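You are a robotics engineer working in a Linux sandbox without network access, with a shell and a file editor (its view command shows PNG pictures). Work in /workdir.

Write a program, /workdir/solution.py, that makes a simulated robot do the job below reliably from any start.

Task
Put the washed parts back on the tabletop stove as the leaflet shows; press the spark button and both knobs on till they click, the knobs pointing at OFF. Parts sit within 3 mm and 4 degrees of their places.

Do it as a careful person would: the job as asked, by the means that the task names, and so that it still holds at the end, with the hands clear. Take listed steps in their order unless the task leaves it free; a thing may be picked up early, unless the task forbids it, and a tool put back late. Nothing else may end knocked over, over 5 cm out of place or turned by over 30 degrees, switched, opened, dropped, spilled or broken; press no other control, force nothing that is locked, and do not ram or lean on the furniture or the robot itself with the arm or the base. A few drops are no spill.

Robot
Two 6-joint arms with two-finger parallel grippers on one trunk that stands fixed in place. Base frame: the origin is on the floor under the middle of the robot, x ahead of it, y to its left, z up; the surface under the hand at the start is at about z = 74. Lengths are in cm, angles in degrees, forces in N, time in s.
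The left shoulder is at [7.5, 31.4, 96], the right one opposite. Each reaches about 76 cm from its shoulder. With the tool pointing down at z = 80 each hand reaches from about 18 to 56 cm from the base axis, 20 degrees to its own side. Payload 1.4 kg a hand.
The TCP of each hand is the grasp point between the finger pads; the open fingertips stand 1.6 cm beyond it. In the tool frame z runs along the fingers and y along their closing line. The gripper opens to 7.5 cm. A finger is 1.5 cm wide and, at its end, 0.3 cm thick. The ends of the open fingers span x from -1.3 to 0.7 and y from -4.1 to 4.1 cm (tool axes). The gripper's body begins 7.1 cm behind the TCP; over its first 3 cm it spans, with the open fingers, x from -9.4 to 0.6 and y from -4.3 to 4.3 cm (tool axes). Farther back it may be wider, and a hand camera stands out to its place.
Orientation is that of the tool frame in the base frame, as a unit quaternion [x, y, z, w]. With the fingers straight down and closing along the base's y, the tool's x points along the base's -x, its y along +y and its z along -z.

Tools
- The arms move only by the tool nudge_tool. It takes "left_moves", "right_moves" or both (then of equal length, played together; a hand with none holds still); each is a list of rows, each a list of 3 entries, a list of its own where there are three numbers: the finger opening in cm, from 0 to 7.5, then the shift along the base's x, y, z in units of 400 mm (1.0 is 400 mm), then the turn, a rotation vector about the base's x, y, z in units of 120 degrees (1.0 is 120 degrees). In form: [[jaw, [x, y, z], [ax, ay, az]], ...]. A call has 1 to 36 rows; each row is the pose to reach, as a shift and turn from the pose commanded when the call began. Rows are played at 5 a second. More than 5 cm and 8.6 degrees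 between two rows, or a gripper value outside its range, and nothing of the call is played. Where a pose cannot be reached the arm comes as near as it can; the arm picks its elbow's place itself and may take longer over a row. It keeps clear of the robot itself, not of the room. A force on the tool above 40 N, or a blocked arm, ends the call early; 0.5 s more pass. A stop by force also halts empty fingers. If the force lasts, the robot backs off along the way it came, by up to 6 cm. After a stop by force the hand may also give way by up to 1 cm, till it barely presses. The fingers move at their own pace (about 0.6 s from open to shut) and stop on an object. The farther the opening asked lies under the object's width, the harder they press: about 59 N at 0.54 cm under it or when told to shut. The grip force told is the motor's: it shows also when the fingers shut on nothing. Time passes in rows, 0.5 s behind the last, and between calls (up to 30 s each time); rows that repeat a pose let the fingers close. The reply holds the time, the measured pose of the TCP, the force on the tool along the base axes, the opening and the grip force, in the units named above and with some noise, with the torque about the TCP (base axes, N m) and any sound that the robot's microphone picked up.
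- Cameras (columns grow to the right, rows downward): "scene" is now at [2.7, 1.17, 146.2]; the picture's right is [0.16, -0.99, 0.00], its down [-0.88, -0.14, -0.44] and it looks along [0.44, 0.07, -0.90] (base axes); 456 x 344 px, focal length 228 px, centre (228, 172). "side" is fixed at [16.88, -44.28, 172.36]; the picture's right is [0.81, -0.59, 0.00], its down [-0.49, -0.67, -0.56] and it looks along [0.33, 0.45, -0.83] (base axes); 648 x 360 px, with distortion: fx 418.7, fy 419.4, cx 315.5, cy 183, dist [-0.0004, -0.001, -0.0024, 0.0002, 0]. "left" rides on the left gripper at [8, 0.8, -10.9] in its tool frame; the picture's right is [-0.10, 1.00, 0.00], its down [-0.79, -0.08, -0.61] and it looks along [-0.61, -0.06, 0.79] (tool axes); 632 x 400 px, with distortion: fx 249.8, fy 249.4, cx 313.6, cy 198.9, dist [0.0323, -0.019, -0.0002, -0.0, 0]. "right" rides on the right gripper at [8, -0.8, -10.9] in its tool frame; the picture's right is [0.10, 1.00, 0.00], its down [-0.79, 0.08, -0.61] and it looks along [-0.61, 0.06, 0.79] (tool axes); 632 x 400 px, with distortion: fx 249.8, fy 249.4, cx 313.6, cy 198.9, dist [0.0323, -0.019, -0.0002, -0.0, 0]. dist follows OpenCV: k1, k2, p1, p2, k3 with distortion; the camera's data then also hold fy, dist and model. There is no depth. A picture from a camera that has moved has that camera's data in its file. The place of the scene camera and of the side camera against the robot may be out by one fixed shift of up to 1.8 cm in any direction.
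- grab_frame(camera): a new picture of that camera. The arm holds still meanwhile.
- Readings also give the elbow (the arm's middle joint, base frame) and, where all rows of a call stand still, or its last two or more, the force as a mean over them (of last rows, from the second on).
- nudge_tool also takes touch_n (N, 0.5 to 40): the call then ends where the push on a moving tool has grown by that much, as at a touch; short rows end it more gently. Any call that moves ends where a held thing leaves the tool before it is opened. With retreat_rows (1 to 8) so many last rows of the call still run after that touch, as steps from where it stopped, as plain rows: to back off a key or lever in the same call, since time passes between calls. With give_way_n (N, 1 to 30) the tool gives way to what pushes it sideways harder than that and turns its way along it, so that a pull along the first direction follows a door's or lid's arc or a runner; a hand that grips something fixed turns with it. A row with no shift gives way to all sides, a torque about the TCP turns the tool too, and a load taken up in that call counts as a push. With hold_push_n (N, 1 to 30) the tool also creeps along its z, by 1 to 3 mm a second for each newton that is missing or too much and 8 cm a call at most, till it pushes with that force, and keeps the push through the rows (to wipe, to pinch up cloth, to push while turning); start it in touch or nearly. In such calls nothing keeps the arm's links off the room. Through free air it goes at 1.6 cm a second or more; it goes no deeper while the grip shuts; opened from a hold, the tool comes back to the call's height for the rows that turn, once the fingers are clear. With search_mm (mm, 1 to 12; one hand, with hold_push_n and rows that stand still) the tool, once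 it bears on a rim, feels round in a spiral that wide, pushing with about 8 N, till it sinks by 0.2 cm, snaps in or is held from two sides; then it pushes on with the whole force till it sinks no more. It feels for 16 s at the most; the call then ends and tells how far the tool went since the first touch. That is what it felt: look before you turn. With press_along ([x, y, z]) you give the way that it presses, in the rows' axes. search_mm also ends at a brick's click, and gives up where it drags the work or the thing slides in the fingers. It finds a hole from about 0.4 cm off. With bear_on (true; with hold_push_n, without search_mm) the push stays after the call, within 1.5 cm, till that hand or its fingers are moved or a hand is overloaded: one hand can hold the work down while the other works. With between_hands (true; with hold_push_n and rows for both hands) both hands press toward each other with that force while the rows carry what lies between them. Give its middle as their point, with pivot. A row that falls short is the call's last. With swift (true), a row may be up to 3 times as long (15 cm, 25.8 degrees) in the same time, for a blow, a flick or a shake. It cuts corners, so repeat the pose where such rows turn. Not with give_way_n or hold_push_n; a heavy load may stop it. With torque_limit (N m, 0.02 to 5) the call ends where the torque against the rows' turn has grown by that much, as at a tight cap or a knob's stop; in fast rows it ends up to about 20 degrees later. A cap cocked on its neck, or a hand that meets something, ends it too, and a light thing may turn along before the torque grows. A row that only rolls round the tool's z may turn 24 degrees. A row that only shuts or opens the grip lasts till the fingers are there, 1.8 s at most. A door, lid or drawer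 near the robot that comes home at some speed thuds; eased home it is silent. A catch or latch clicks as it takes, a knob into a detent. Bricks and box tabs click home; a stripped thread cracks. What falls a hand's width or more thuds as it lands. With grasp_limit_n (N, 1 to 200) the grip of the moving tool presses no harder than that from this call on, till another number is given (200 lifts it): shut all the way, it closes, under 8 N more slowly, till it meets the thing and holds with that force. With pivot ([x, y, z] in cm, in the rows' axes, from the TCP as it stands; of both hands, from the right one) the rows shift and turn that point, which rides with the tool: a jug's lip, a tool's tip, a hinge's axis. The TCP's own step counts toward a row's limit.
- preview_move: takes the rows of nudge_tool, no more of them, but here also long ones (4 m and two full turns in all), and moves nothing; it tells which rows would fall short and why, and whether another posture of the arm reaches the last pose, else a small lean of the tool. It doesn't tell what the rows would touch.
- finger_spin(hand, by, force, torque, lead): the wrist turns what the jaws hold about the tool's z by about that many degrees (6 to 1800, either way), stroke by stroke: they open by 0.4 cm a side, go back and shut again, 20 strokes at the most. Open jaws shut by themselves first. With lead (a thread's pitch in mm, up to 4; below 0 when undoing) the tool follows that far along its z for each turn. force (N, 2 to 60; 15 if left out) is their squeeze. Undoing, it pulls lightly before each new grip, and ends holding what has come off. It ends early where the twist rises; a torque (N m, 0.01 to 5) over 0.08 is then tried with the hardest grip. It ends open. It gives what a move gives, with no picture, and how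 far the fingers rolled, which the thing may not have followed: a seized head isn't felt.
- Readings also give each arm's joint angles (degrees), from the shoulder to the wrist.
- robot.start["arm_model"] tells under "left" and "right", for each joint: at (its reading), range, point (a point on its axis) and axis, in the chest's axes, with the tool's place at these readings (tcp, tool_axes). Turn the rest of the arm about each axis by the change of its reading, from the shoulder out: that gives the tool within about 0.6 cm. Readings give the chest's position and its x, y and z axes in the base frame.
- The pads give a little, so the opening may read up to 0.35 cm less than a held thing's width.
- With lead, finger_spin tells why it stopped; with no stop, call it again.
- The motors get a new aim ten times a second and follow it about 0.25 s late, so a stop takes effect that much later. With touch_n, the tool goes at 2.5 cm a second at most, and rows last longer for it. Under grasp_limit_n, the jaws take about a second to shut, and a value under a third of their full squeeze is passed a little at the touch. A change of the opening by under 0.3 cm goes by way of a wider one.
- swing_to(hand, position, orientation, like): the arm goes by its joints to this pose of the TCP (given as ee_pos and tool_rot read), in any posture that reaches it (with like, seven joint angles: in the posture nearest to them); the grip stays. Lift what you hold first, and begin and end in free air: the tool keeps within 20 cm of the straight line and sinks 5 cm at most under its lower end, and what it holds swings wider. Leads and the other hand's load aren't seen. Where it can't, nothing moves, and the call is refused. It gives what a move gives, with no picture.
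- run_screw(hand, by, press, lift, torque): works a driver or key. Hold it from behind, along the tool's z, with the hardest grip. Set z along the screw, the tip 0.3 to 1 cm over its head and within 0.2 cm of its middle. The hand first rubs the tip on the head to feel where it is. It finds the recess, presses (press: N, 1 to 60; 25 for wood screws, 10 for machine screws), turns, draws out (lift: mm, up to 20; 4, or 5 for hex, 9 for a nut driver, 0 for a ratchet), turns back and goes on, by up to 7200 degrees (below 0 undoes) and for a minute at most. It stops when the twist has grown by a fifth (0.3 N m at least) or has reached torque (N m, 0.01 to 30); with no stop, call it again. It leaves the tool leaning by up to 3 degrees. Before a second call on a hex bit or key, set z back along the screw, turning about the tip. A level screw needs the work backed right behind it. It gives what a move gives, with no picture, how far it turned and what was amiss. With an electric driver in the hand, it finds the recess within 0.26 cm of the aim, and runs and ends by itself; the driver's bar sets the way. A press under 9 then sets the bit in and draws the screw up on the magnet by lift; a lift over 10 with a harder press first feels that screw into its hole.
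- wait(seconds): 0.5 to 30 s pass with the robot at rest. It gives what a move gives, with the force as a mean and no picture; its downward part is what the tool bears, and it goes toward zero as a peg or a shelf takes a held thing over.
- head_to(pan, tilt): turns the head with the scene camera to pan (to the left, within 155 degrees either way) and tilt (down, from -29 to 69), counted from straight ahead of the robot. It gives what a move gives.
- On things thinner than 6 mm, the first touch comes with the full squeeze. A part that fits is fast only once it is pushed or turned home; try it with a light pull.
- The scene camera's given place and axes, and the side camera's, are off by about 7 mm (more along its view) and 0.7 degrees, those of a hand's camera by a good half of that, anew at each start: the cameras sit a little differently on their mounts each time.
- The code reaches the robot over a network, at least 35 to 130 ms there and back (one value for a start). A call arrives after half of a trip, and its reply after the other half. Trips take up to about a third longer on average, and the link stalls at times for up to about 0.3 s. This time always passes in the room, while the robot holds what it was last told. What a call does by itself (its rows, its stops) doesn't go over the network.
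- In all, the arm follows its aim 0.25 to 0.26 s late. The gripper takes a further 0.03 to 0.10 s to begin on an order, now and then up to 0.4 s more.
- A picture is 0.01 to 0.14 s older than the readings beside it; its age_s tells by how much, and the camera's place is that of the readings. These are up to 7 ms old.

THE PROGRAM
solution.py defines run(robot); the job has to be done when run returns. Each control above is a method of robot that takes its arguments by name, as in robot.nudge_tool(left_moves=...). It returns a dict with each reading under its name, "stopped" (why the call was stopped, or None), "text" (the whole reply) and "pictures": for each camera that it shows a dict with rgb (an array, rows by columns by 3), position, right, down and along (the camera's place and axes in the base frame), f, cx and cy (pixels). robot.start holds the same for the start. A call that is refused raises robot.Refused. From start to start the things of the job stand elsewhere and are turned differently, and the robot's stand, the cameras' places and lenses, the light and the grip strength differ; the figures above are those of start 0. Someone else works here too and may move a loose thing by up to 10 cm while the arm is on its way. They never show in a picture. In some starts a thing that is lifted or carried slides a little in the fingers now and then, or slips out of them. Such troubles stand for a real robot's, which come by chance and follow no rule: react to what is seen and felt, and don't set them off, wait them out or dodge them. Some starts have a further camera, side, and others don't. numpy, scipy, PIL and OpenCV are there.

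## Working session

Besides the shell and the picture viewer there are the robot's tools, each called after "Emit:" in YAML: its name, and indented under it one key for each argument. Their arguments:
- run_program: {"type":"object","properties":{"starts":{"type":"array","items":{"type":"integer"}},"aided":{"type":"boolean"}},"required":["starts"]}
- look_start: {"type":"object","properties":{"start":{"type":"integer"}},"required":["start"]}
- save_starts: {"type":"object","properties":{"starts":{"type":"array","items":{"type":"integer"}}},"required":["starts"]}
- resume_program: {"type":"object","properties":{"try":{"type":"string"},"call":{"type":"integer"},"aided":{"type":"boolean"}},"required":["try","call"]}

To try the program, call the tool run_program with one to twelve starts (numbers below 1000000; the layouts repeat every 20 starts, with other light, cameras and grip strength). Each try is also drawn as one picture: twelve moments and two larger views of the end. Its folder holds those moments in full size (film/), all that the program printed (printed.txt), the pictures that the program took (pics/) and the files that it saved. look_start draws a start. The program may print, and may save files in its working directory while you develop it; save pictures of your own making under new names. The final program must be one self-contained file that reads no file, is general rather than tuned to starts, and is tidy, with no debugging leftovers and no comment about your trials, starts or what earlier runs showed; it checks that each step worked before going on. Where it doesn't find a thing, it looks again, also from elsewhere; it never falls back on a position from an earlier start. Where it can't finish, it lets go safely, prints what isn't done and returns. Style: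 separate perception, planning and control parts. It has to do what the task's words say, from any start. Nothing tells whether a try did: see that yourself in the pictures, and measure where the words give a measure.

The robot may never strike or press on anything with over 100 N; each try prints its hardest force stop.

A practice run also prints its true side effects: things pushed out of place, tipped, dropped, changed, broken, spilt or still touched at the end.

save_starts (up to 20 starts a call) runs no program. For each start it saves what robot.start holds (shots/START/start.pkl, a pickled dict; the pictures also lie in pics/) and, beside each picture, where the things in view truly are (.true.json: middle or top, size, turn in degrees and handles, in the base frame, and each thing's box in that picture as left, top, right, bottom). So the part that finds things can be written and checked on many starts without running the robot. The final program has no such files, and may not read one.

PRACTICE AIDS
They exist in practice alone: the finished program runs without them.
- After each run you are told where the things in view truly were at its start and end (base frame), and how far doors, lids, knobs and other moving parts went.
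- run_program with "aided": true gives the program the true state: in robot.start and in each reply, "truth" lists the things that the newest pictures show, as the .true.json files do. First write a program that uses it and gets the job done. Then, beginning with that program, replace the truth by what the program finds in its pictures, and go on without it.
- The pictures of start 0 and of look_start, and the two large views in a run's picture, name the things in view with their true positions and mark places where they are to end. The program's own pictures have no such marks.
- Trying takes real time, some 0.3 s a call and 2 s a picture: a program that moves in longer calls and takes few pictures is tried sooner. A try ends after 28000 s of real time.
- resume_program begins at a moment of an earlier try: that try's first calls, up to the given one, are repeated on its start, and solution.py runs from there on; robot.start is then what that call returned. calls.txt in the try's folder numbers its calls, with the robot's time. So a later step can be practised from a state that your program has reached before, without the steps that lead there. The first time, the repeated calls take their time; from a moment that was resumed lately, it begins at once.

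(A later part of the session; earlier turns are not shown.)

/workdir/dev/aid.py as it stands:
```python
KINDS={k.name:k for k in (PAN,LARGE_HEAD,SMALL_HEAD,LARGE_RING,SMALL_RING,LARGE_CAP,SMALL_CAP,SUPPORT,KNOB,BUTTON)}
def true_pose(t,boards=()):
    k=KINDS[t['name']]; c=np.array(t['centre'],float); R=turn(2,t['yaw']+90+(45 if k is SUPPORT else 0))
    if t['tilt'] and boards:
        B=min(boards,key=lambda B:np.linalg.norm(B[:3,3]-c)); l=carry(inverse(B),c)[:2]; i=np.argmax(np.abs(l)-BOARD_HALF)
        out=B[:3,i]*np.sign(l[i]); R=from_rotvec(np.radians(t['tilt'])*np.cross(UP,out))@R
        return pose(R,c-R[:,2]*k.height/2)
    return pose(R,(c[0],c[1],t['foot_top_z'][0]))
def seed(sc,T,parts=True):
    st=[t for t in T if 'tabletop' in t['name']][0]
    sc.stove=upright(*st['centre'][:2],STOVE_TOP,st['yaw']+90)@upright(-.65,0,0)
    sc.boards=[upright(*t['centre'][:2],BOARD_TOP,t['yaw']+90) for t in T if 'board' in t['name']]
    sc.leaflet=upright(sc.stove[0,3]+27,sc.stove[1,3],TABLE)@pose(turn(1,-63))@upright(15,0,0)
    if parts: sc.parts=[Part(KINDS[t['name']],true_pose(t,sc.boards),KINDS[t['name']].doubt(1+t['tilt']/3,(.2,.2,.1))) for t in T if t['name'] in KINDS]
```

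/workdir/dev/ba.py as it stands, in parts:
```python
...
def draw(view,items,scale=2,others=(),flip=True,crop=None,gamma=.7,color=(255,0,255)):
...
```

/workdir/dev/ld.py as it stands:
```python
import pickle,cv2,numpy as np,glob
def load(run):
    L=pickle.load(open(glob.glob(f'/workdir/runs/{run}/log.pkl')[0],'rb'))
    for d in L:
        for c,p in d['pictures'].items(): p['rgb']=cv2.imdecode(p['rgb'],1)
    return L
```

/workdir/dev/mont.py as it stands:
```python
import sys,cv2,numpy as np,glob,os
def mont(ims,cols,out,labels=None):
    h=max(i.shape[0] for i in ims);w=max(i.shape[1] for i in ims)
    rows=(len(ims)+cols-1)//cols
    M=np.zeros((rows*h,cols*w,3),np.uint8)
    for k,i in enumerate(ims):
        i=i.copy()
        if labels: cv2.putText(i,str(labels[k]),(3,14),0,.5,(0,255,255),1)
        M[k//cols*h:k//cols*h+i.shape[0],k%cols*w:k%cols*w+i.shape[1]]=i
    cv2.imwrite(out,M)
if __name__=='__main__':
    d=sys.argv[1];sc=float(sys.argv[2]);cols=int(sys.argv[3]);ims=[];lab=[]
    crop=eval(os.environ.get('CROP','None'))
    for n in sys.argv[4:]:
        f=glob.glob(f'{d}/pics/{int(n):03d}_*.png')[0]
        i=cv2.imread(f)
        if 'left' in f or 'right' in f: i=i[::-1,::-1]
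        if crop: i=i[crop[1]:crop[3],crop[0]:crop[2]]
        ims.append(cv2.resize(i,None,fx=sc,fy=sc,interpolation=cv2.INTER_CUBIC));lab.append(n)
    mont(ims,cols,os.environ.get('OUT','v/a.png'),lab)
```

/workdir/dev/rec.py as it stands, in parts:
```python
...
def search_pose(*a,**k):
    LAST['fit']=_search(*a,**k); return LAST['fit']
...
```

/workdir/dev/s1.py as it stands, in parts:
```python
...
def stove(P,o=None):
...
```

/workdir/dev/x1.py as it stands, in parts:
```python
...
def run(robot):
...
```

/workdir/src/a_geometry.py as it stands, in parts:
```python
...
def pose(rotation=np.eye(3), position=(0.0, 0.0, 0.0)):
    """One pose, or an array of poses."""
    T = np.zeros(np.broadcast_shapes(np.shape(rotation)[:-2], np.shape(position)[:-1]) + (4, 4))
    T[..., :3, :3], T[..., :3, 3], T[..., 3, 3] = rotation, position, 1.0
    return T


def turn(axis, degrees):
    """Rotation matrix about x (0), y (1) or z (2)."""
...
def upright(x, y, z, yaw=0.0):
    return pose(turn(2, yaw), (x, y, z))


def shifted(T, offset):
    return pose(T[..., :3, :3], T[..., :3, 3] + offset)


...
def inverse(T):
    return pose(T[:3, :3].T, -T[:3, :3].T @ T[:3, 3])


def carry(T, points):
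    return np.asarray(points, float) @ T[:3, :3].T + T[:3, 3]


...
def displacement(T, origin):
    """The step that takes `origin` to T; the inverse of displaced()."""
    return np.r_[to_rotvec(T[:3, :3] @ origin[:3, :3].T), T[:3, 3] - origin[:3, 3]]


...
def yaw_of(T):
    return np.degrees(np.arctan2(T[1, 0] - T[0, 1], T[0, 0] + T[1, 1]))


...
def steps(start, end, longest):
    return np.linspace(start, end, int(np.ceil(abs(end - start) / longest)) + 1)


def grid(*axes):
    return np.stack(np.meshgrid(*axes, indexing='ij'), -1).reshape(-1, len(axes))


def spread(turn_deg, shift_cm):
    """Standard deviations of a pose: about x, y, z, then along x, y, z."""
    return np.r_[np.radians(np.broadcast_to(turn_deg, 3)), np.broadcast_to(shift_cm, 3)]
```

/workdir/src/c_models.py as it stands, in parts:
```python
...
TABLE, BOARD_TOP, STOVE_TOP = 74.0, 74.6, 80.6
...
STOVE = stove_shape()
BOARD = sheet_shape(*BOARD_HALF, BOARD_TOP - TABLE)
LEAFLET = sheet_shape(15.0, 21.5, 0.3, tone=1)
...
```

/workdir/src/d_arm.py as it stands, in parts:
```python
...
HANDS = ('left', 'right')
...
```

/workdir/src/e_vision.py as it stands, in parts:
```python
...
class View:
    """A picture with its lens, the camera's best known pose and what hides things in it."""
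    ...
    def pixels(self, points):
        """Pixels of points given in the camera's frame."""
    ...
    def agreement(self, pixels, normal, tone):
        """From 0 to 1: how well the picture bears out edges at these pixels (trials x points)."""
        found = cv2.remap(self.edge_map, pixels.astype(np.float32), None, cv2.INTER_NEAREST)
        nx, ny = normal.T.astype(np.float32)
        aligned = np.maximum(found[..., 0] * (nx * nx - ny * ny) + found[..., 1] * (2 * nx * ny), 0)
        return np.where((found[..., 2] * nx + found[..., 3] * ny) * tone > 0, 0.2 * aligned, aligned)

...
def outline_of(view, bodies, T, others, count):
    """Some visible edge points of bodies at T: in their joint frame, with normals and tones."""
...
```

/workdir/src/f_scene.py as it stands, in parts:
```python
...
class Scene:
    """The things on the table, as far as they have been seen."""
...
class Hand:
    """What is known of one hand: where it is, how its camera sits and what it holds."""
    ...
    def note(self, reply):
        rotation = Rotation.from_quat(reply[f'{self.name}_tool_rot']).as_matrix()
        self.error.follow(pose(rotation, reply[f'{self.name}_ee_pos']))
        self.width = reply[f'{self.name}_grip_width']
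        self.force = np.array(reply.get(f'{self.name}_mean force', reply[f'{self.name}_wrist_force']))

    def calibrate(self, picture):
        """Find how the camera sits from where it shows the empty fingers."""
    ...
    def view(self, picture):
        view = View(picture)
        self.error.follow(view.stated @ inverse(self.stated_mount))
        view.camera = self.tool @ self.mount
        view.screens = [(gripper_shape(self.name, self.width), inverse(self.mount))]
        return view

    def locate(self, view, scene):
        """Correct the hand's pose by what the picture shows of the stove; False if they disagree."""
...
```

```bash
cd /workdir && cat > dev/s5.py <<'E'
exec(open('/workdir/dev/ba.py').read()); exec(open('/workdir/dev/aid.py').read())
import json
for n in range(20):
    s=pickle.load(open(f'shots/{n}/start.pkl','rb')); T=json.load(open(f'shots/{n}/pics/000_scene.true.json'))['things']
    sc=Scene(); seed(sc,T); P=np.array([p.pose[:3,3] for p in sc.parts]); L=carry(inverse(sc.stove),P); p=s['pictures']['scene']
    print(n,'stove',sc.stove[:2,3].round(1),round(yaw_of(sc.stove)),'n',len(P),'x',P[:,0].min().round(),P[:,0].max().round(),'y',P[:,1].min().round(),P[:,1].max().round(),'local x',L[:,0].min().round(),L[:,0].max().round(),'y',L[:,1].min().round(),L[:,1].max().round(),'head',s['head pan, tilt'],'f %.0f'%p['f'],'L',np.round(s['left_ee_pos']),'R',np.round(s['right_ee_pos']),'side' in s['pictures'])
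E
python dev/s5.py; python - <<'E'
import sys; sys.path.insert(0,'/workdir/dev')
from mont import *
mont([cv2.imread(f'/workdir/shots/{n}/pics/000_scene.png')[:260] for n in range(0,12)],3,'/workdir/v/a.png',list(range(12)))
E
python - <<'E'
import pickle
exec(open('/workdir/dev/ba.py').read())
V=pickle.load(open('/workdir/dev/pviews.pkl','rb')); print(type(V),len(V)); print({k:(type(v),getattr(v,'shape',None)) for k,v in V[0].items()} if isinstance(V[0],dict) else [type(x) for x in V[0]])
E
cat dev/p1.py
```

```text
0 stove [43.2 12.5] 0 n 13 x 29.0 65.0 y -36.0 54.0 local x -14.0 22.0 y -49.0 42.0 head [9.1, 63.6] f 228 L [23. 50. 99.] R [ 29. -42.  99.] True
1 stove [40.1 18. ] 0 n 13 x 29.0 68.0 y -31.0 58.0 local x -11.0 27.0 y -49.0 40.0 head [5.0, 62.2] f 202 L [34. 25. 99.] R [ 30. -39.  99.] True
2 stove [45.1  3. ] 0 n 13 x 29.0 70.0 y -42.0 44.0 local x -16.0 24.0 y -45.0 41.0 head [5.5, 67.0] f 202 L [26. 46. 99.] R [ 26. -46. 101.] True
3 stove [45.1 18. ] 0 n 13 x 30.0 71.0 y -29.0 59.0 local x -15.0 26.0 y -47.0 41.0 head [13.7, 64.0] f 218 L [20. 52. 99.] R [ 30. -40.  99.] True
4 stove [42.3  2.3] 2 n 13 x 30.0 60.0 y -45.0 44.0 local x -13.0 19.0 y -48.0 41.0 head [0.4, 60.2] f 186 L [27. 46. 99.] R [ 26. -47.  99.] True
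5 stove [49.6  7.7] -1 n 13 x 34.0 66.0 y -34.0 49.0 local x -16.0 17.0 y -42.0 41.0 head [5.0, 51.3] f 203 L [ 24.  48. 103.] R [ 27. -44.  99.] True
6 stove [45.1 13. ] 0 n 13 x 34.0 71.0 y -35.0 54.0 local x -11.0 26.0 y -48.0 41.0 head [9.5, 52.4] f 180 L [23. 50. 99.] R [ 29. -42. 101.] True
7 stove [40.  8.] 0 n 13 x 24.0 61.0 y -38.0 49.0 local x -16.0 21.0 y -46.0 41.0 head [7.2, 63.6] f 173 L [ 32.  23. 102.] R [ 31. -12.  99.] True
8 stove [40.  8.] 0 n 13 x 24.0 60.0 y -39.0 49.0 local x -16.0 20.0 y -47.0 41.0 head [9.7, 63.5] f 233 L [34. 21. 99.] R [ 28. -43.  99.] True
9 stove [45.1  2.4] -1 n 13 x 31.0 71.0 y -47.0 44.0 local x -14.0 26.0 y -49.0 42.0 head [-3.3, 59.7] f 181 L [27. 46. 99.] R [ 26. -47.  99.] True
10 stove [50.1  8. ] 0 n 13 x 34.0 73.0 y -34.0 48.0 local x -16.0 23.0 y -42.0 40.0 head [7.2, 58.9] f 217 L [31. 13. 99.] R [ 32. -11.  99.] True
11 stove [40.  8.] 0 n 13 x 25.0 60.0 y -34.0 49.0 local x -15.0 21.0 y -42.0 41.0 head [12.0, 59.9] f 202 L [ 24.  48. 103.] R [ 28. -43.  99.] True
12 stove [50. 18.] 0 n 13 x 36.0 67.0 y -32.0 59.0 local x -14.0 17.0 y -50.0 41.0 head [11.9, 56.2] f 189 L [34. 28. 99.] R [ 30. -40.  99.] True
13 stove [35.1  3. ] 0 n 13 x 21.0 58.0 y -47.0 44.0 local x -14.0 23.0 y -50.0 41.0 head [-3.0, 64.8] f 190 L [ 30.  15. 102.] R [ 32. -11.  99.] True
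14 stove [45.1  8. ] 0 n 13 x 29.0 65.0 y -37.0 49.0 local x -16.0 20.0 y -45.0 41.0 head [4.8, 60.2] f 212 L [30. 15. 99.] R [ 28. -44.  99.] True
15 stove [45.1  8. ] 0 n 13 x 28.0 69.0 y -38.0 49.0 local x -17.0 24.0 y -46.0 41.0 head [10.1, 61.1] f 181 L [31. 13. 99.] R [ 27. -44.  99.] True
16 stove [50.1  8. ] 0 n 13 x 33.0 74.0 y -40.0 49.0 local x -17.0 24.0 y -48.0 41.0 head [0.3, 50.6] f 180 L [ 24.  48. 102.] R [ 28. -44.  99.] True
17 stove [45.1 13. ] 0 n 13 x 30.0 70.0 y -33.0 54.0 local x -15.0 25.0 y -46.0 41.0 head [11.4, 61.5] f 205 L [ 32.  24. 102.] R [ 29. -42.  99.] True
18 stove [40.  8.] 0 n 13 x 24.0 63.0 y -41.0 49.0 local x -16.0 23.0 y -49.0 41.0 head [6.6, 61.2] f 172 L [30. 14. 99.] R [ 28. -44.  99.] True
19 stove [40.  12.8] 0 n 13 x 23.0 67.0 y -36.0 54.0 local x -17.0 27.0 y -49.0 41.0 head [11.2, 61.9] f 204 L [33. 22. 99.] R [27. -5. 99.] True
<class 'list'> 85
{'view': (<class '__main__.View'>, None), 'run': (<class 'str'>, None), 'k': (<class 'int'>, None), 'hand': (<class 'str'>, None), 'G': (<class 'numpy.ndarray'>, (4, 4)), 'truth': (<class 'list'>, None), 'cov': (<class 'numpy.ndarray'>, (6, 6)), 'sup': (<class 'float'>, None), 'seen': (<class 'float'>, None)}
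exec(open('/workdir/dev/ba.py').read()); exec(open('/workdir/dev/pm.py').read())
import time
S=stove_p(SP); out=[]
for run in('004_start14','002_start0'):
    L=load(run); T=L[0]['truth']; st=[t for t in T if 'tabletop' in t['name']][0]
    G=upright(st['centre'][0]-.65,st['centre'][1],80.6,st['yaw']+90)
    mount={}
    for h in HANDS:
        c=[(calib(d['pictures'][h],h,7.5),k) for k,d in enumerate(L) if h in d['pictures'] and (d['tag']=='finger' or (d['tag']=='pic' and k<50))]
        (mount[h],f),k=max(c,key=lambda x:x[0][1].support); print(run,h,k,f.support,displacement(mount[h],CAMERA_MOUNT[h]))
    err={h:ArmError(h) for h in HANDS}
    for k,d in enumerate(L):
        for h in HANDS:
            if h+'_ee_pos' in d: err[h].follow(reading(d,h))
            if h in d['pictures'] and d['tag'] in('finger','view','pic'):
                v=View(d['pictures'][h]); v.screens=[(gripper_shape(h,7.5),inverse(mount[h]))]
                err[h].follow(v.stated@inverse(CAMERA_MOUNT[h])); sd=np.sqrt(np.diag(err[h].uncertainty()))
                t=time.time(); f,dd=localise(v,err[h],mount[h],[(S,G)])
                print(h,k,'sup %.2f seen %d'%(f.support,f.seen),np.degrees(dd[:3]).round(2),dd[3:].round(2),'sd',np.degrees(sd[:3]).round(2),sd[3:].round(2),'%.2fs'%(time.time()-t))
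                v.__dict__.pop('edge_map',0); v.__dict__.pop('light',0)
                out.append(dict(view=v,run=run,k=k,hand=h,G=G,truth=T,cov=err[h].uncertainty(),sup=f.support,seen=f.seen))
    for h in HANDS: print(err[h].state.reshape(6,6))
pickle.dump(out,open('dev/pviews.pkl','wb'))
```

View /workdir/v/a.png

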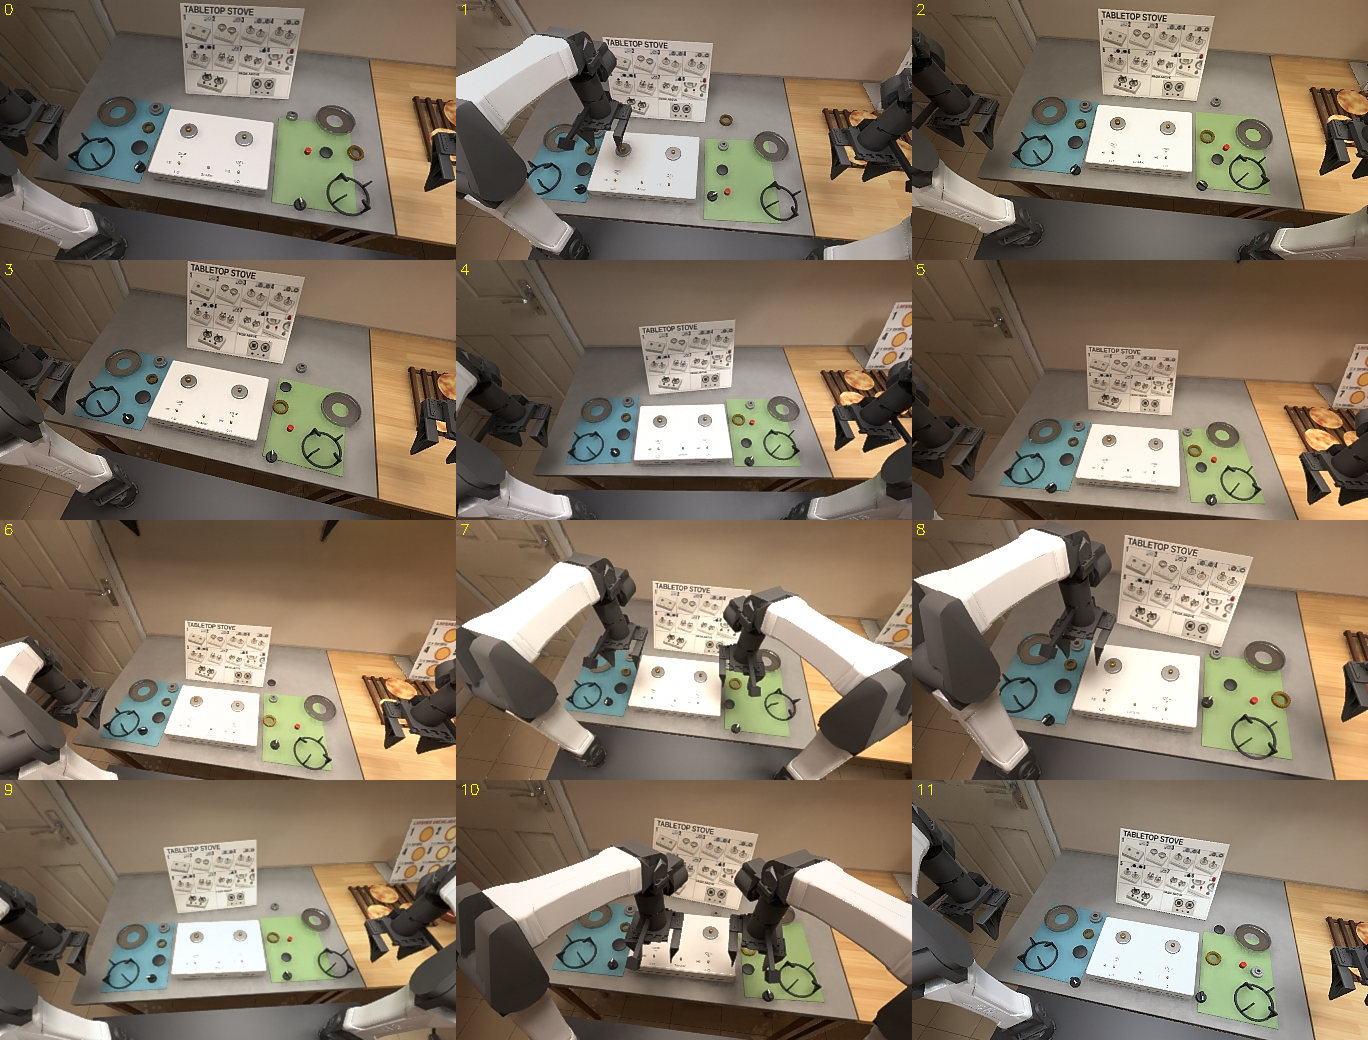

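```bash
cd /workdir && cat > dev/p3.py <<'E'
exec(open('/workdir/dev/ba.py').read()); exec(open('/workdir/dev/aid.py').read())
out=[]
for run in('002_start0','003_start2','003_start7','004_start14','007_start14'):
    L=load(run); T=L[0]['truth']; sc=Scene(); seed(sc,T)
    hands={h:Hand(h,L[0],L[0]['pictures'][h]) for h in HANDS}
    for h in HANDS: hands[h].calibrate(L[0]['pictures'][h])
    n=0
    for k,d in enumerate(L[:(20 if run[:3]=='007' else 999)]):
        for h,H in hands.items():
            if h+'_ee_pos' in d: H.note(d)
            if h in d['pictures'] and d['tag'] in('finger','view','pic','grab_frame') and k>2:
                if H.width>7 and k<50: H.calibrate(d['pictures'][h])
                v=H.view(d['pictures'][h]); ok=H.locate(v,sc)
                print(run,k,h,ok,v.camera[:3,3].round(),v.camera[:3,2].round(2),len(d.get('truth',[])),round(H.width,1))
                v.__dict__.pop('edge_map',0); v.__dict__.pop('light',0)
                if ok: out.append(dict(view=v,run=run,k=k,hand=h,truth=T))
pickle.dump(out,open('dev/pviews.pkl','wb'))
E
python dev/p3.py 2>&1 | awk '{printf "%s; ", $0} NR%2==0{print ""}' | sed 's/_start/s/g; s/  */ /g' | cut -c1-200
```

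```text
002s0 4 left True [64. 23. 96.] [ 0.93 -0.19 0.31] 16 7.5; 002s0 6 left True [61. 23. 90.] [ 0.96 -0.2 0.21] 16 7.5; 
002s0 8 left True [56. 23. 88.] [ 0.98 -0.2 -0.03] 16 7.5; 002s0 10 left True [43. 25. 92.] [ 0.87 -0.17 -0.47] 16 7.5; 
002s0 12 left True [41. 24. 98.] [ 0.61 -0.05 -0.79] 16 7.5; 002s0 14 left True [32. 24. 96.] [ 0.6 -0.04 -0.8 ] 16 7.5; 
002s0 16 left True [29. 24. 91.] [ 0.92 -0.05 -0.38] 16 7.5; 002s0 18 left True [30. 14. 99.] [ 0.62 -0.05 -0.78] 16 7.5; 
002s0 20 left True [36. 40. 99.] [ 0.61 -0.05 -0.79] 16 7.5; 002s0 22 left True [30. 39. 92.] [ 0.6 -0.05 -0.8 ] 16 7.5; 
002s0 24 left True [35. 40. 90.] [ 0.79 -0.06 -0.61] 16 7.5; 002s0 26 left True [44. 40. 89.] [ 0.79 -0.05 -0.61] 16 7.5; 
002s0 28 left True [49. 40. 86.] [ 0.92 -0.05 -0.39] 16 7.5; 002s0 30 left True [48. 51. 88.] [ 0.88 0.26 -0.39] 16 7.5; 
002s0 32 left True [35. 52. 97.] [ 0.59 0.16 -0.79] 16 7.5; 002s0 34 left True [ 17. 51. 109.] [ 0.61 -0.06 -0.79] 16 7.5; 
002s0 38 right True [61. -9. 95.] [0.86 0.41 0.31] 16 7.5; 002s0 40 right True [60. -9. 91.] [0.87 0.42 0.24] 16 7.5; 
002s0 42 right True [55. -9. 88.] [ 0.88 0.47 -0.04] 16 7.5; 002s0 44 right True [42. -4. 93.] [ 0.73 0.55 -0.41] 16 7.5; 
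002s0 47 right True [ 42. -25. 89.] [ 0.84 0.26 -0.48] 16 7.5; 002s0 49 right True [ 53. -18. 86.] [ 0.89 0.36 -0.28] 16 7.5; 
002s0 51 right True [ 45. -37. 89.] [ 0.88 0.11 -0.46] 16 7.5; 002s0 53 right True [ 35. -35. 97.] [ 0.78 0.11 -0.61] 16 7.5; 
002s0 56 right True [ 25. -19. 92.] [ 0.65 0.12 -0.75] 16 7.5; 003s2 7 left True [31. 10. 98.] [ 0.55 -0.16 -0.82] 16 7.5; 
003s2 9 left True [31. 10. 98.] [ 0.55 -0.16 -0.82] 16 5.0; 003s2 11 left True [31. 10. 98.] [ 0.55 -0.15 -0.82] 16 2.5; 
003s2 13 left True [31. 10. 98.] [ 0.55 -0.16 -0.82] 16 0.0; 003s2 15 left True [31. 10. 98.] [ 0.55 -0.16 -0.82] 16 7.5; 
003s2 17 left True [ 33. 2. 104.] [ 0.79 -0.22 -0.58] 16 7.5; 003s2 19 left True [ 31. 16. 102.] [ 0.59 -0.08 -0.8 ] 16 7.5; 
003s2 21 left True [ 39. 12. 104.] [ 0.78 0.12 -0.62] 16 7.5; 003s2 23 left True [35. 3. 98.] [ 0.68 -0.29 -0.67] 16 7.5; 
003s2 25 left True [ 46. 13. 101.] [-0.07 -0.39 -0.92] 16 7.5; 003s2 27 left True [ 35. 19. 102.] [ 0.49 -0.47 -0.73] 16 7.5; 
003s2 37 left True [38. 16. 98.] [ 0.76 -0.23 -0.61] 16 7.5; 003s2 39 left True [ 33. 7. 101.] [ 0.53 -0.09 -0.84] 16 7.5; 
003s2 41 left True [33. 3. 99.] [ 0.29 0.48 -0.82] 16 7.5; 003s2 43 left True [36. 9. 97.] [ 0.68 0.38 -0.63] 16 7.5; 
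003s2 45 left True [38. 15. 95.] [ 0.35 -0.73 -0.58] 16 7.5; 003s2 47 left True [ 35. 16. 104.] [ 0.65 -0.16 -0.74] 16 7.5; 
003s2 57 left True [ 33. 3. 102.] [ 0.52 -0.46 -0.72] 16 7.5; 003s2 59 left True [ 42. 8. 109.] [-0.28 -0.32 -0.9 ] 16 7.5; 
003s2 61 left True [ 44. 18. 100.] [-0.13 -0.52 -0.84] 16 7.5; 003s2 63 left True [ 36. 19. 107.] [ 0.29 -0.48 -0.83] 16 7.5; 
003s2 65 left True [ 42. 18. 107.] [-0.02 -0.46 -0.89] 16 7.5; 003s2 67 left True [ 32. 18. 107.] [ 0.43 -0.32 -0.84] 16 7.5; 
003s2 77 left False [ 37. 3. 100.] [ 0.73 -0.32 -0.6 ] 16 7.5; 003s2 79 left True [ 44. 24. 106.] [-0.17 -0.58 -0.8 ] 16 7.5; 
003s2 81 left True [42. 12. 98.] [ 0.27 -0.63 -0.73] 16 7.5; 003s2 83 left True [30. 7. 97.] [ 0.84 -0.18 -0.52] 16 7.5; 
003s2 89 right True [30. -5. 98.] [ 0.56 0.25 -0.79] 16 7.5; 003s2 91 right True [30. -5. 99.] [ 0.56 0.25 -0.79] 16 5.0; 
003s2 93 right True [30. -5. 99.] [ 0.56 0.25 -0.79] 16 2.5; 003s2 95 right True [30. -5. 98.] [ 0.56 0.25 -0.79] 16 0.0; 
003s2 97 right True [30. -5. 99.] [ 0.56 0.25 -0.79] 16 7.5; 003s2 99 right True [ 29. -10. 99.] [ 0.81 0.19 -0.55] 16 7.5; 
003s2 101 right True [ 30. 2. 100.] [ 0.85 0.08 -0.53] 16 7.5; 003s2 103 right True [ 39. -10. 101.] [-0.06 0.68 -0.73] 16 7.5; 
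003s2 105 right True [ 49. -19. 106.] [-0.35 0.62 -0.7 ] 16 7.5; 003s2 107 right True [ 48. -20. 98.] [-0.05 0.84 -0.54] 16 7.5; 
003s2 109 right True [ 37. -12. 98.] [ 0.74 0.48 -0.47] 16 7.5; 003s2 119 right True [37. -9. 98.] [ 0.87 0.09 -0.48] 16 7.5; 
003s2 121 right True [ 37. -10. 101.] [ 0.5 0.53 -0.69] 16 7.5; 003s2 123 right True [ 34. -9. 106.] [ 0.74 -0.01 -0.68] 16 7.5; 
003s2 125 right True [ 36. -2. 100.] [ 0.17 0.82 -0.55] 16 7.5; 003s2 127 right True [ 42. -12. 97.] [ 0.73 0.42 -0.54] 16 7.5; 
003s2 129 right True [ 45. -2. 103.] [ 0.15 -0.53 -0.84] 16 7.5; 003s2 139 right True [ 32. -9. 103.] [ 0.42 0.56 -0.71] 16 7.5; 
003s2 141 right True [ 45. -1. 107.] [-0.5 0.12 -0.86] 16 7.5; 003s2 143 right True [ 29. -11. 103.] [ 0.68 0.3 -0.67] 16 7.5; 
003s2 145 right True [ 31. -1. 100.] [ 0.56 0.54 -0.62] 16 7.5; 003s2 147 right True [ 38. -12. 99.] [ 0.69 0.14 -0.71] 16 7.5; 
003s2 149 right True [ 25. 3. 104.] [ 0.84 0.06 -0.54] 16 7.5; 003s2 159 right True [ 37. -17. 102.] [ 0.58 0.62 -0.52] 16 7.5; 
003s2 161 right True [ 34. -7. 100.] [ 0.32 0.72 -0.62] 16 7.5; 003s2 163 right True [28. -5. 95.] [ 0.87 0. -0.49] 16 7.5; 
003s2 165 right True [ 33. -16. 99.] [ 0.49 0.69 -0.54] 16 7.5; 003s7 7 left True [25. 16. 98.] [ 0.55 -0.26 -0.8 ] 16 7.5; 
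003s7 9 left True [26. 16. 98.] [ 0.55 -0.26 -0.8 ] 16 5.0; 003s7 11 left True [26. 16. 98.] [ 0.55 -0.26 -0.8 ] 16 2.5; 
003s7 13 left True [26. 16. 98.] [ 0.55 -0.26 -0.8 ] 16 0.0; 003s7 15 left True [26. 16. 98.] [ 0.55 -0.26 -0.8 ] 16 7.5; 
003s7 17 left True [35. 22. 99.] [ 0.86 -0.05 -0.52] 16 7.5; 003s7 19 left True [ 25. 17. 106.] [ 0.54 -0.23 -0.81] 16 7.5; 
003s7 21 left True [ 26. 20. 107.] [ 0.57 -0.18 -0.8 ] 16 7.5; 003s7 23 left True [33. 4. 99.] [ 0.65 -0.13 -0.75] 16 7.5; 
003s7 25 left True [ 34. 6. 100.] [ 0.5 -0.55 -0.67] 16 7.5; 003s7 27 left True [ 28. 13. 101.] [ 0.57 0.62 -0.53] 16 7.5; 
003s7 37 left True [ 40. 9. 100.] [ 0.47 0.38 -0.79] 16 7.5; 003s7 39 left True [32. 10. 97.] [ 0.68 -0.34 -0.64] 16 7.5; 
003s7 41 left True [ 29. 17. 104.] [ 0.3 -0.45 -0.84] 16 7.5; 003s7 43 left True [30. 8. 99.] [ 0.14 -0.77 -0.63] 16 7.5; 
003s7 45 left True [23. 12. 98.] [ 0.67 -0.48 -0.57] 16 7.5; 003s7 47 left True [ 40. 14. 103.] [ 0.08 -0.88 -0.47] 16 7.5; 
003s7 57 left True [28. 9. 99.] [ 0.55 0.54 -0.63] 16 7.5; 003s7 59 left True [ 30. 22. 100.] [ 0.49 -0.38 -0.78] 16 7.5; 
003s7 61 left True [ 49. 18. 105.] [-0.23 -0.54 -0.81] 16 7.5; 003s7 63 left True [ 33. 26. 104.] [ 0.65 -0.37 -0.67] 16 7.5; 
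003s7 65 left True [ 30. 21. 104.] [ 0.52 -0.24 -0.82] 16 7.5; 003s7 67 left True [ 33. 15. 105.] [ 0.27 -0.56 -0.78] 16 7.5; 
003s7 77 left True [31. 10. 96.] [ 0.2 0.81 -0.55] 16 7.5; 003s7 79 left True [ 28. 11. 103.] [ 0.4 0.74 -0.54] 16 7.5; 
003s7 81 left True [42. 13. 97.] [ 0.3 -0.82 -0.48] 16 7.5; 003s7 83 left True [ 34. 21. 102.] [-0.02 -0.8 -0.6 ] 16 7.5; 
003s7 89 right True [26. -0. 98.] [ 0.52 0.28 -0.8 ] 16 7.5; 003s7 91 right True [26. -0. 98.] [ 0.52 0.28 -0.81] 16 5.0; 
003s7 93 right True [26. -0. 98.] [ 0.52 0.28 -0.81] 16 2.5; 003s7 95 right True [26. -0. 98.] [ 0.52 0.28 -0.81] 16 0.0; 
003s7 97 right True [26. -0. 98.] [ 0.52 0.28 -0.81] 16 7.5; 003s7 99 right True [ 32. -8. 102.] [ 0.72 0.42 -0.56] 16 7.5; 
003s7 101 right True [ 35. 9. 100.] [ 0.54 -0.58 -0.61] 16 7.5; 003s7 103 right True [21. 10. 96.] [ 0.85 0.15 -0.5 ] 16 7.5; 
003s7 105 right True [ 35. -15. 99.] [ 0.1 0.64 -0.76] 16 7.5; 003s7 107 right True [ 41. -14. 103.] [ 0.4 0.73 -0.55] 16 7.5; 
003s7 109 right True [25. 12. 98.] [ 0.86 -0.07 -0.5 ] 16 7.5; 003s7 119 right True [27. 5. 96.] [ 0.73 0.42 -0.54] 16 7.5; 
003s7 121 right True [37. -6. 97.] [ 0.8 -0.04 -0.6 ] 16 7.5; 003s7 123 right True [32. -9. 99.] [ 0.65 0.27 -0.71] 16 7.5; 
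003s7 125 right True [36. -7. 99.] [ 0.15 0.57 -0.81] 16 7.5; 003s7 127 right True [ 38. 0. 102.] [ 0.44 -0.37 -0.82] 16 7.5; 
003s7 129 right True [30. -2. 98.] [ 0.24 0.7 -0.68] 16 7.5; 003s7 139 right True [ 33. -2. 100.] [ 0.15 0.84 -0.53] 16 7.5; 
003s7 141 right True [28. 5. 97.] [ 0.84 0.1 -0.54] 16 7.5; 003s7 143 right True [40. -8. 97.] [-0.12 0.85 -0.51] 16 7.5; 
003s7 145 right True [ 42. -11. 101.] [-0.62 0.41 -0.67] 16 7.5; 003s7 147 right True [ 25. -10. 104.] [ 0.75 0.34 -0.57] 16 7.5; 
003s7 149 right True [32. -7. 96.] [ 0.19 0.78 -0.6 ] 16 7.5; 003s7 159 right True [ 29. -6. 102.] [ 0.81 0.27 -0.52] 16 7.5; 
003s7 161 right True [ 28. -16. 100.] [ 0.26 0.82 -0.52] 16 7.5; 003s7 163 right True [ 26. 1. 103.] [ 0.49 0.49 -0.72] 16 7.5; 
003s7 165 right True [ 33. -1. 102.] [ 0.49 0.66 -0.57] 16 7.5; 004s14 27 left True [30. 15. 98.] [ 0.58 -0.2 -0.79] 16 7.5; 
004s14 29 left True [ 33. 12. 100.] [ 0.73 -0.26 -0.63] 16 7.5; 004s14 31 left True [29. 30. 98.] [ 0.56 -0.64 -0.53] 16 7.5; 
004s14 33 left True [ 43. 13. 100.] [ 0.5 0.37 -0.79] 16 7.5; 004s14 35 left True [ 42. 10. 102.] [ 0.2 -0.81 -0.54] 16 7.5; 
004s14 37 left True [ 28. 18. 102.] [ 0.82 -0.25 -0.52] 16 7.5; 004s14 39 left True [40. 52. 97.] [ 0.59 -0.16 -0.79] 16 7.5; 
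004s14 41 left True [41. 45. 97.] [ 0.66 0.15 -0.73] 16 7.5; 004s14 43 left True [44. 34. 93.] [ 0.54 0.65 -0.54] 16 7.5; 
004s14 45 left True [46. 33. 88.] [ 0.54 0.8 -0.27] 16 7.5; 004s14 47 left True [27. 47. 97.] [ 0.56 0.06 -0.82] 16 7.5; 
004s14 49 left True [39. 44. 96.] [-0.24 0.5 -0.83] 16 7.5; 004s14 51 left True [39. 32. 92.] [-0.09 0.86 -0.51] 16 7.5; 
004s14 53 left True [29. 35. 95.] [ 0.39 0.64 -0.66] 16 7.5; 004s14 55 left True [45. 26. 97.] [ 0.6 0.3 -0.74] 16 7.5; 
004s14 57 left True [44. 33. 97.] [ 0.69 0.01 -0.73] 16 7.5; 004s14 59 left True [44. 26. 90.] [ 0.84 0.43 -0.34] 16 7.5; 
004s14 61 left True [47. 46. 94.] [ 0.6 -0.62 -0.5 ] 16 7.5; 004s14 63 left True [40. 39. 97.] [ 0.18 -0.5 -0.84] 16 7.5; 
004s14 65 left True [38. 42. 97.] [ 0.23 -0.57 -0.79] 16 7.5; 004s14 67 left True [26. 24. 94.] [ 0.64 0.39 -0.66] 16 7.5; 
004s14 69 left True [22. 36. 93.] [ 0.8 -0.09 -0.59] 16 7.5; 004s14 71 left True [48. 25. 97.] [ 0.18 0.53 -0.83] 16 7.5; 
004s14 73 left True [43. 25. 96.] [ 0.42 0.5 -0.76] 16 7.5; 004s14 75 left True [49. 13. 89.] [ 0.12 0.97 -0.22] 16 7.5; 
004s14 77 left True [33. 47. 89.] [ 0.76 -0.58 -0.29] 16 7.5; 004s14 79 left True [14. 46. 95.] [ 0.58 -0.45 -0.68] 16 7.5; 
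004s14 81 left True [23. 48. 98.] [ 0.25 -0.57 -0.79] 16 7.5; 004s14 83 left True [20. 55. 91.] [ 0.38 -0.87 -0.32] 16 7.5; 
004s14 85 left True [14. 38. 93.] [ 0.85 -0.17 -0.49] 16 7.5; 004s14 90 right True [31. -0. 98.] [ 0.54 0.29 -0.79] 16 7.5; 
004s14 92 right True [ 32. -11. 102.] [ 0.59 0.34 -0.73] 16 7.5; 004s14 94 right True [38. -9. 98.] [-0. 0.77 -0.64] 16 7.5; 
004s14 96 right True [ 29. 6. 103.] [ 0.77 -0.38 -0.51] 16 7.5; 004s14 98 right True [ 32. -3. 101.] [ 0.42 0.73 -0.54] 16 7.5; 
004s14 100 right True [ 46. -13. 100.] [ 0.12 0.87 -0.48] 16 7.5; 004s14 102 right True [ 54. -27. 96.] [-0.21 0.61 -0.76] 16 7.5; 
004s14 104 right True [ 44. -32. 96.] [ 0.24 0.61 -0.76] 16 7.5; 004s14 106 right True [40. -6. 92.] [ 0.62 -0.64 -0.46] 16 7.5; 
004s14 108 right True [ 36. -24. 92.] [ 0.83 0.42 -0.37] 16 7.5; 004s14 110 right True [ 43. -45. 96.] [ 0.6 0.43 -0.67] 16 7.5; 
004s14 112 right True [ 49. -46. 95.] [ 0.46 0.55 -0.7 ] 16 7.5; 004s14 114 right True [ 39. -39. 91.] [ 0.93 0.23 -0.29] 16 7.5; 
004s14 116 right True [ 42. -43. 94.] [ 0.67 0.39 -0.64] 16 7.5; 004s14 118 right True [ 34. -31. 97.] [ 0.05 -0.59 -0.8 ] 16 7.5; 
004s14 120 right True [ 35. -27. 97.] [-0. -0.63 -0.78] 16 7.5; 004s14 122 right True [ 33. -15. 91.] [ 0.1 -0.93 -0.36] 16 7.5; 
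004s14 124 right True [ 39. -21. 94.] [-0.19 -0.82 -0.54] 16 7.5; 004s14 126 right True [ 29. -19. 98.] [ 0.62 0.07 -0.78] 16 7.5; 
004s14 128 right True [ 43. -26. 98.] [-0.12 0.49 -0.86] 16 7.5; 004s14 130 right True [ 36. -33. 93.] [ 0.29 0.8 -0.52] 16 7.5; 
004s14 132 right True [ 32. -12. 95.] [ 0.66 -0.43 -0.61] 16 7.5; 004s14 134 right True [ 29. -25. 97.] [ 0.25 0.4 -0.88] 16 7.5; 
004s14 136 right True [ 23. -14. 97.] [ 0.54 -0.13 -0.83] 16 7.5; 004s14 138 right True [ 27. -32. 94.] [ 0.32 0.74 -0.59] 16 7.5; 
004s14 140 right True [ 23. -11. 92.] [ 0.75 -0.44 -0.49] 16 7.5; 004s14 142 right True [ 37. -21. 98.] [ 0.48 -0.25 -0.84] 16 7.5; 
004s14 144 right True [ 45. -22. 97.] [ 0.11 -0.52 -0.85] 16 7.5; 004s14 146 right True [ 37. -10. 89.] [ 0.5 -0.84 -0.21] 16 7.5; 
004s14 148 right True [ 34. -10. 90.] [ 0.59 -0.76 -0.29] 16 7.5; 007s14 5 left True [ 30. 16. 107.] [ 0.69 -0.24 -0.68] 16 7.5; 
007s14 7 left True [ 37. 7. 100.] [ 0.43 0.19 -0.88] 16 7.5; 007s14 9 left True [39. 24. 99.] [ 0.12 -0.67 -0.74] 16 7.5; 
007s14 12 right True [ 29. -5. 106.] [ 0.64 0.47 -0.61] 16 7.5; 007s14 14 right True [ 40. 7. 100.] [-0.37 0.14 -0.92] 16 7.5; 
007s14 16 right True [45. -8. 99.] [-0.4 0.55 -0.74] 16 7.5; 
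```

```bash
cd /workdir && cat > src/f2_search.py <<'E'


# ======================================================================================
# Perception: finding things whose place is not known
# ======================================================================================

def scan(view, shape, T, offsets, others=(), count=48):
    """How well the picture bears out the shape at T when it is shifted by each of the offsets."""
    outline = outline_of(view, [(shape, pose())], T, others, count)
    if outline is None:
        return np.zeros(len(offsets))
    points, normal, tone = outline
    to_camera = inverse(view.camera)
    seen = carry(to_camera @ T, points) + (offsets @ to_camera[:3, :3].T)[:, None]
    return view.agreement(view.pixels(seen.astype(np.float32)), normal, tone).mean(1)


def find_large(view, shape, guess, half, sigma, others=()):
    """Fit a large thing that stands within `half` (x, y) of the guess, turned by up to 24 degrees."""
    offsets = grid(*(steps(-h, h, 1.0) for h in half), [0.0])
    trials = [pose(turn(2, yaw) @ guess[:3, :3], guess[:3, 3]) for yaw in range(-24, 25, 3)]
    scores = np.array([scan(view, shape, T, offsets, others, 100) for T in trials])
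    i, j = np.unravel_index(scores.argmax(), scores.shape)
    return search_pose(view, [(shape, pose())], shifted(trials[i], offsets[j]), sigma, others)


def find_stove(view):
    """The stove's pose from the head's picture, whose camera is corrected to see it level."""
    fit = find_large(view, STOVE, upright(45, 5, STOVE_TOP), (22, 35), spread((0.7, 0.7, 2), 1.2))
    if fit.support < 0.6:
        return None
    stove = upright(*fit.pose[:2, 3], STOVE_TOP, yaw_of(fit.pose))
    view.camera = stove @ inverse(fit.pose) @ view.camera
    return stove
E
cat > dev/s6.py <<'E'
exec(open('/workdir/dev/ba.py').read()); exec(open('/workdir/dev/aid.py').read())
import json,time
def fmt(d): return '[%5.1f %5.1f %5.1f | %5.2f %5.2f %5.2f]'%(*np.degrees(d[:3]),*d[3:])
ims=[]
for n in range(20):
    s=pickle.load(open(f'shots/{n}/start.pkl','rb')); T=json.load(open(f'shots/{n}/pics/000_scene.true.json'))['things']
    sc=Scene(); seed(sc,T); v=View(s['pictures']['scene']); t=time.time()
    f=find_large(v, STOVE, upright(45, 5, STOVE_TOP), (22, 35), spread((0.7, 0.7, 2), 1.2))
    st=find_stove(v)
    print(n,'%.2f %d'%(f.support,f.seen),fmt(displacement(f.pose,sc.stove)),end=' ')
    if st is None: print(); continue
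    items=[(STOVE,st)]
    for sg,B in zip((1,-1),sorted(sc.boards,key=lambda B:-B[1,3])):
        g=st@upright(0,35*sg,BOARD_TOP-STOVE_TOP); f=find_large(v,BOARD,g,(10,10),spread((.3,.3,2),(1,1,.2)),[(STOVE,st)]); items.append((BOARD,f.pose))
        print('| %.2f'%f.support,(displacement(inverse(st)@f.pose,inverse(sc.stove)@B)[2:5]*[57,1,1]).round(1),end='')
    g=st@upright(27,0,TABLE-STOVE_TOP)@pose(turn(1,-63))@upright(15,0,0); f=find_large(v,LEAFLET,g,(10,14),spread((.5,2,2),(1,1,.5)),[(STOVE,st)]); items.append((LEAFLET,f.pose))
    print('| %.2f'%f.support,(displacement(f.pose,g)*[57,57,57,1,1,1]).round(1),'%.1fs'%(time.time()-t))
    ims.append(draw(v,items,1,flip=False,gamma=1)[:260])
mont(ims[:12],3,'v/a.png')
E
mv src/f_scene.py src/f1_scene.py; python dev/s6.py
```

```text
0 1.00 822 [  0.2  -0.1  -0.4 |  0.22  0.05  1.56] | 0.85 [-0.   0.1 -0.2]| 0.79 [ 0.1 -4.1 -0.3]| 0.83 [ 0.3  3.1  6.4  3.8 -2.8 -0.6] 4.8s
1 0.98 691 [ -0.2  -0.6  -0.2 |  0.03 -0.01  1.68] | 0.80 [ 0.8  0.1 -0.2]| 0.93 [-0.1  0.3 -0.2]| 0.88 [-0.3  2.3 -1.3 -0.3  0.4  0.2] 3.3s
2 0.99 781 [  0.4   0.2  -0.2 | -0.63  1.25  1.10] | 0.88 [-0.5 -0.3 -0.2]| 0.84 [ 0.4 -0.   0.2]| 0.93 [-0.4  4.1 -0.4 -0.8 -1.1 -0.6] 3.7s
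3 0.99 795 [  0.6  -0.4  -0.0 |  0.48  0.64  1.57] | 0.95 [0.  0.2 0.2]| 0.93 [ 0.1  0.1 -0.3]| 0.93 [-0.9  3.9 -0.8  1.3 -1.9 -0.3] 4.9s
4 0.98 748 [ -0.6  -0.2  -0.4 |  0.48 -1.18 -0.13] | 0.95 [0.6 0.1 0.2]| 0.86 [1.8 0.2 0.6]| 0.98 [ 0.6  4.4  6.9  1.1 -4.1 -0.4] 5.2s
5 0.99 759 [  0.3   0.2   0.7 | -1.06  0.63  0.27] | 0.87 [-1.3 -0.1 -0.9]| 0.88 [-0.3 -0.2 -0.3]| 0.97 [-0.8  3.6 -2.1  1.6  4.6 -0.4] 3.6s
6 0.95 536 [ -0.2   0.1   1.2 | -0.57  1.12 -0.46] | 0.95 [ 0.1 -0.2 -0.1]| 0.87 [ 0.2  0.1 -0.2]| 0.97 [-0.4  4.2 -0.6 -3.5  0.1 -0.5] 3.9s
7 0.96 638 [  0.0  -0.2   0.1 | -0.33  0.56 -0.03] | 0.81 [-0.1 -0.5 -0.5]| 0.86 [ 0.  -4.2 -0. ]| 0.83 [-0.1  2.8 -1.8 -4.6 -5.6  0.3] 4.7s
8 0.97 838 [ -0.5   0.5   0.5 | -0.69 -0.22  0.06] | 0.76 [-0.2 -0.3 -0.6]| 0.80 [ 0.1 -4.1 -0.2]| 0.96 [ -0.9   5.  -10.1   0.3  -7.7  -0.5] 5.0s
9 0.94 445 [ -0.3  -0.1   0.1 |  1.05 -1.10  0.55] | 0.92 [-0.2  0.2  0. ]| 0.84 [ 0.   0.1 -0.3]| 0.96 [ 0.4  4.   7.   1.   1.1 -0.4] 4.8s
10 0.85 728 [ -0.0   1.0   0.0 | -1.00 -1.08 -0.47] | 0.78 [-0.5 -0.4  0.2]| 0.81 [ 0.6  0.1 -0.3]| 0.82 [ -0.9   4.5 -11.6   0.9  -1.3  -0.3] 3.9s
11 0.96 785 [  0.3  -0.5  -0.4 |  0.76 -0.26  1.61] | 0.93 [ 1.3  0.  -0.1]| 0.92 [ 0.1  0.2 -0.2]| 0.98 [-0.1  5.5 -2.5  0.2 -1.5 -0.4] 3.7s
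12 0.93 683 [ -0.1  -0.3   0.6 | -0.53  0.70  1.88] | 0.80 [0.1 0.1 0.3]| 0.89 [ 0.2 -0.  -0.2]| 0.97 [-0.7  3.5 -3.3 -3.9 -4.1 -0.2] 3.4s
13 0.99 777 [ -0.0  -0.1   0.2 |  0.65  0.42  0.10] | 0.79 [ 0.1 -0.3  0. ]| 0.70 [-0.3  1.3 -0.2]| 0.75 [ 0.1  1.6  2.7 -2.5  5.5  0.3] 3.2s
14 0.88 743 [  0.1   0.1   0.7 | -0.59  0.10  1.82] | 0.86 [-0.3  0.1  0. ]| 0.88 [ 0.3  0.2 -0.2]| 0.86 [-0.5  3.2 -2.2 -2.1  0.2 -0.2] 3.4s
15 0.89 585 [  0.3   0.3   0.4 |  0.43  1.23 -0.38] | 0.82 [0.8 0.1 0.4]| 0.92 [ 0.3  0.3 -0.1]| 0.77 [-0.2  1.7  4.2 -2.2 -1.9  0. ] 5.1s
16 0.99 669 [ -0.2   0.2  -0.2 |  0.29  0.08  0.13] | 0.90 [-1.2 -0.2 -0.2]| 0.92 [-0.1  0.1 -0.2]| 0.96 [-0.4  3.   0.4  0.5  2.1 -0.3] 3.5s
17 0.94 775 [  0.2   0.2   0.0 |  0.18  1.28  1.78] | 0.82 [0.1 0.  0.2]| 0.88 [0.  0.2 0.1]| 0.94 [-0.3  4.6  3.1 -1.7 -0.9 -0.4] 4.3s
18 0.97 730 [ -0.2  -0.4   1.1 |  1.22 -0.60  0.82] | 0.86 [ 0.3  0.1 -0.6]| 0.91 [-0.3 -0.1 -0.4]| 0.81 [-0.2  1.1 -1.5 -0.7  0.8  0.6] 4.1s
19 0.97 782 [ -0.1  -0.1   0.1 |  1.12 -0.41  0.12] | 0.75 [ 0.   0.3 -0.5]| 0.86 [-0.3  0.  -0.2]| 0.77 [ 0.   1.1  0.4 -0.9 -1.3  0.5] 4.8s
```

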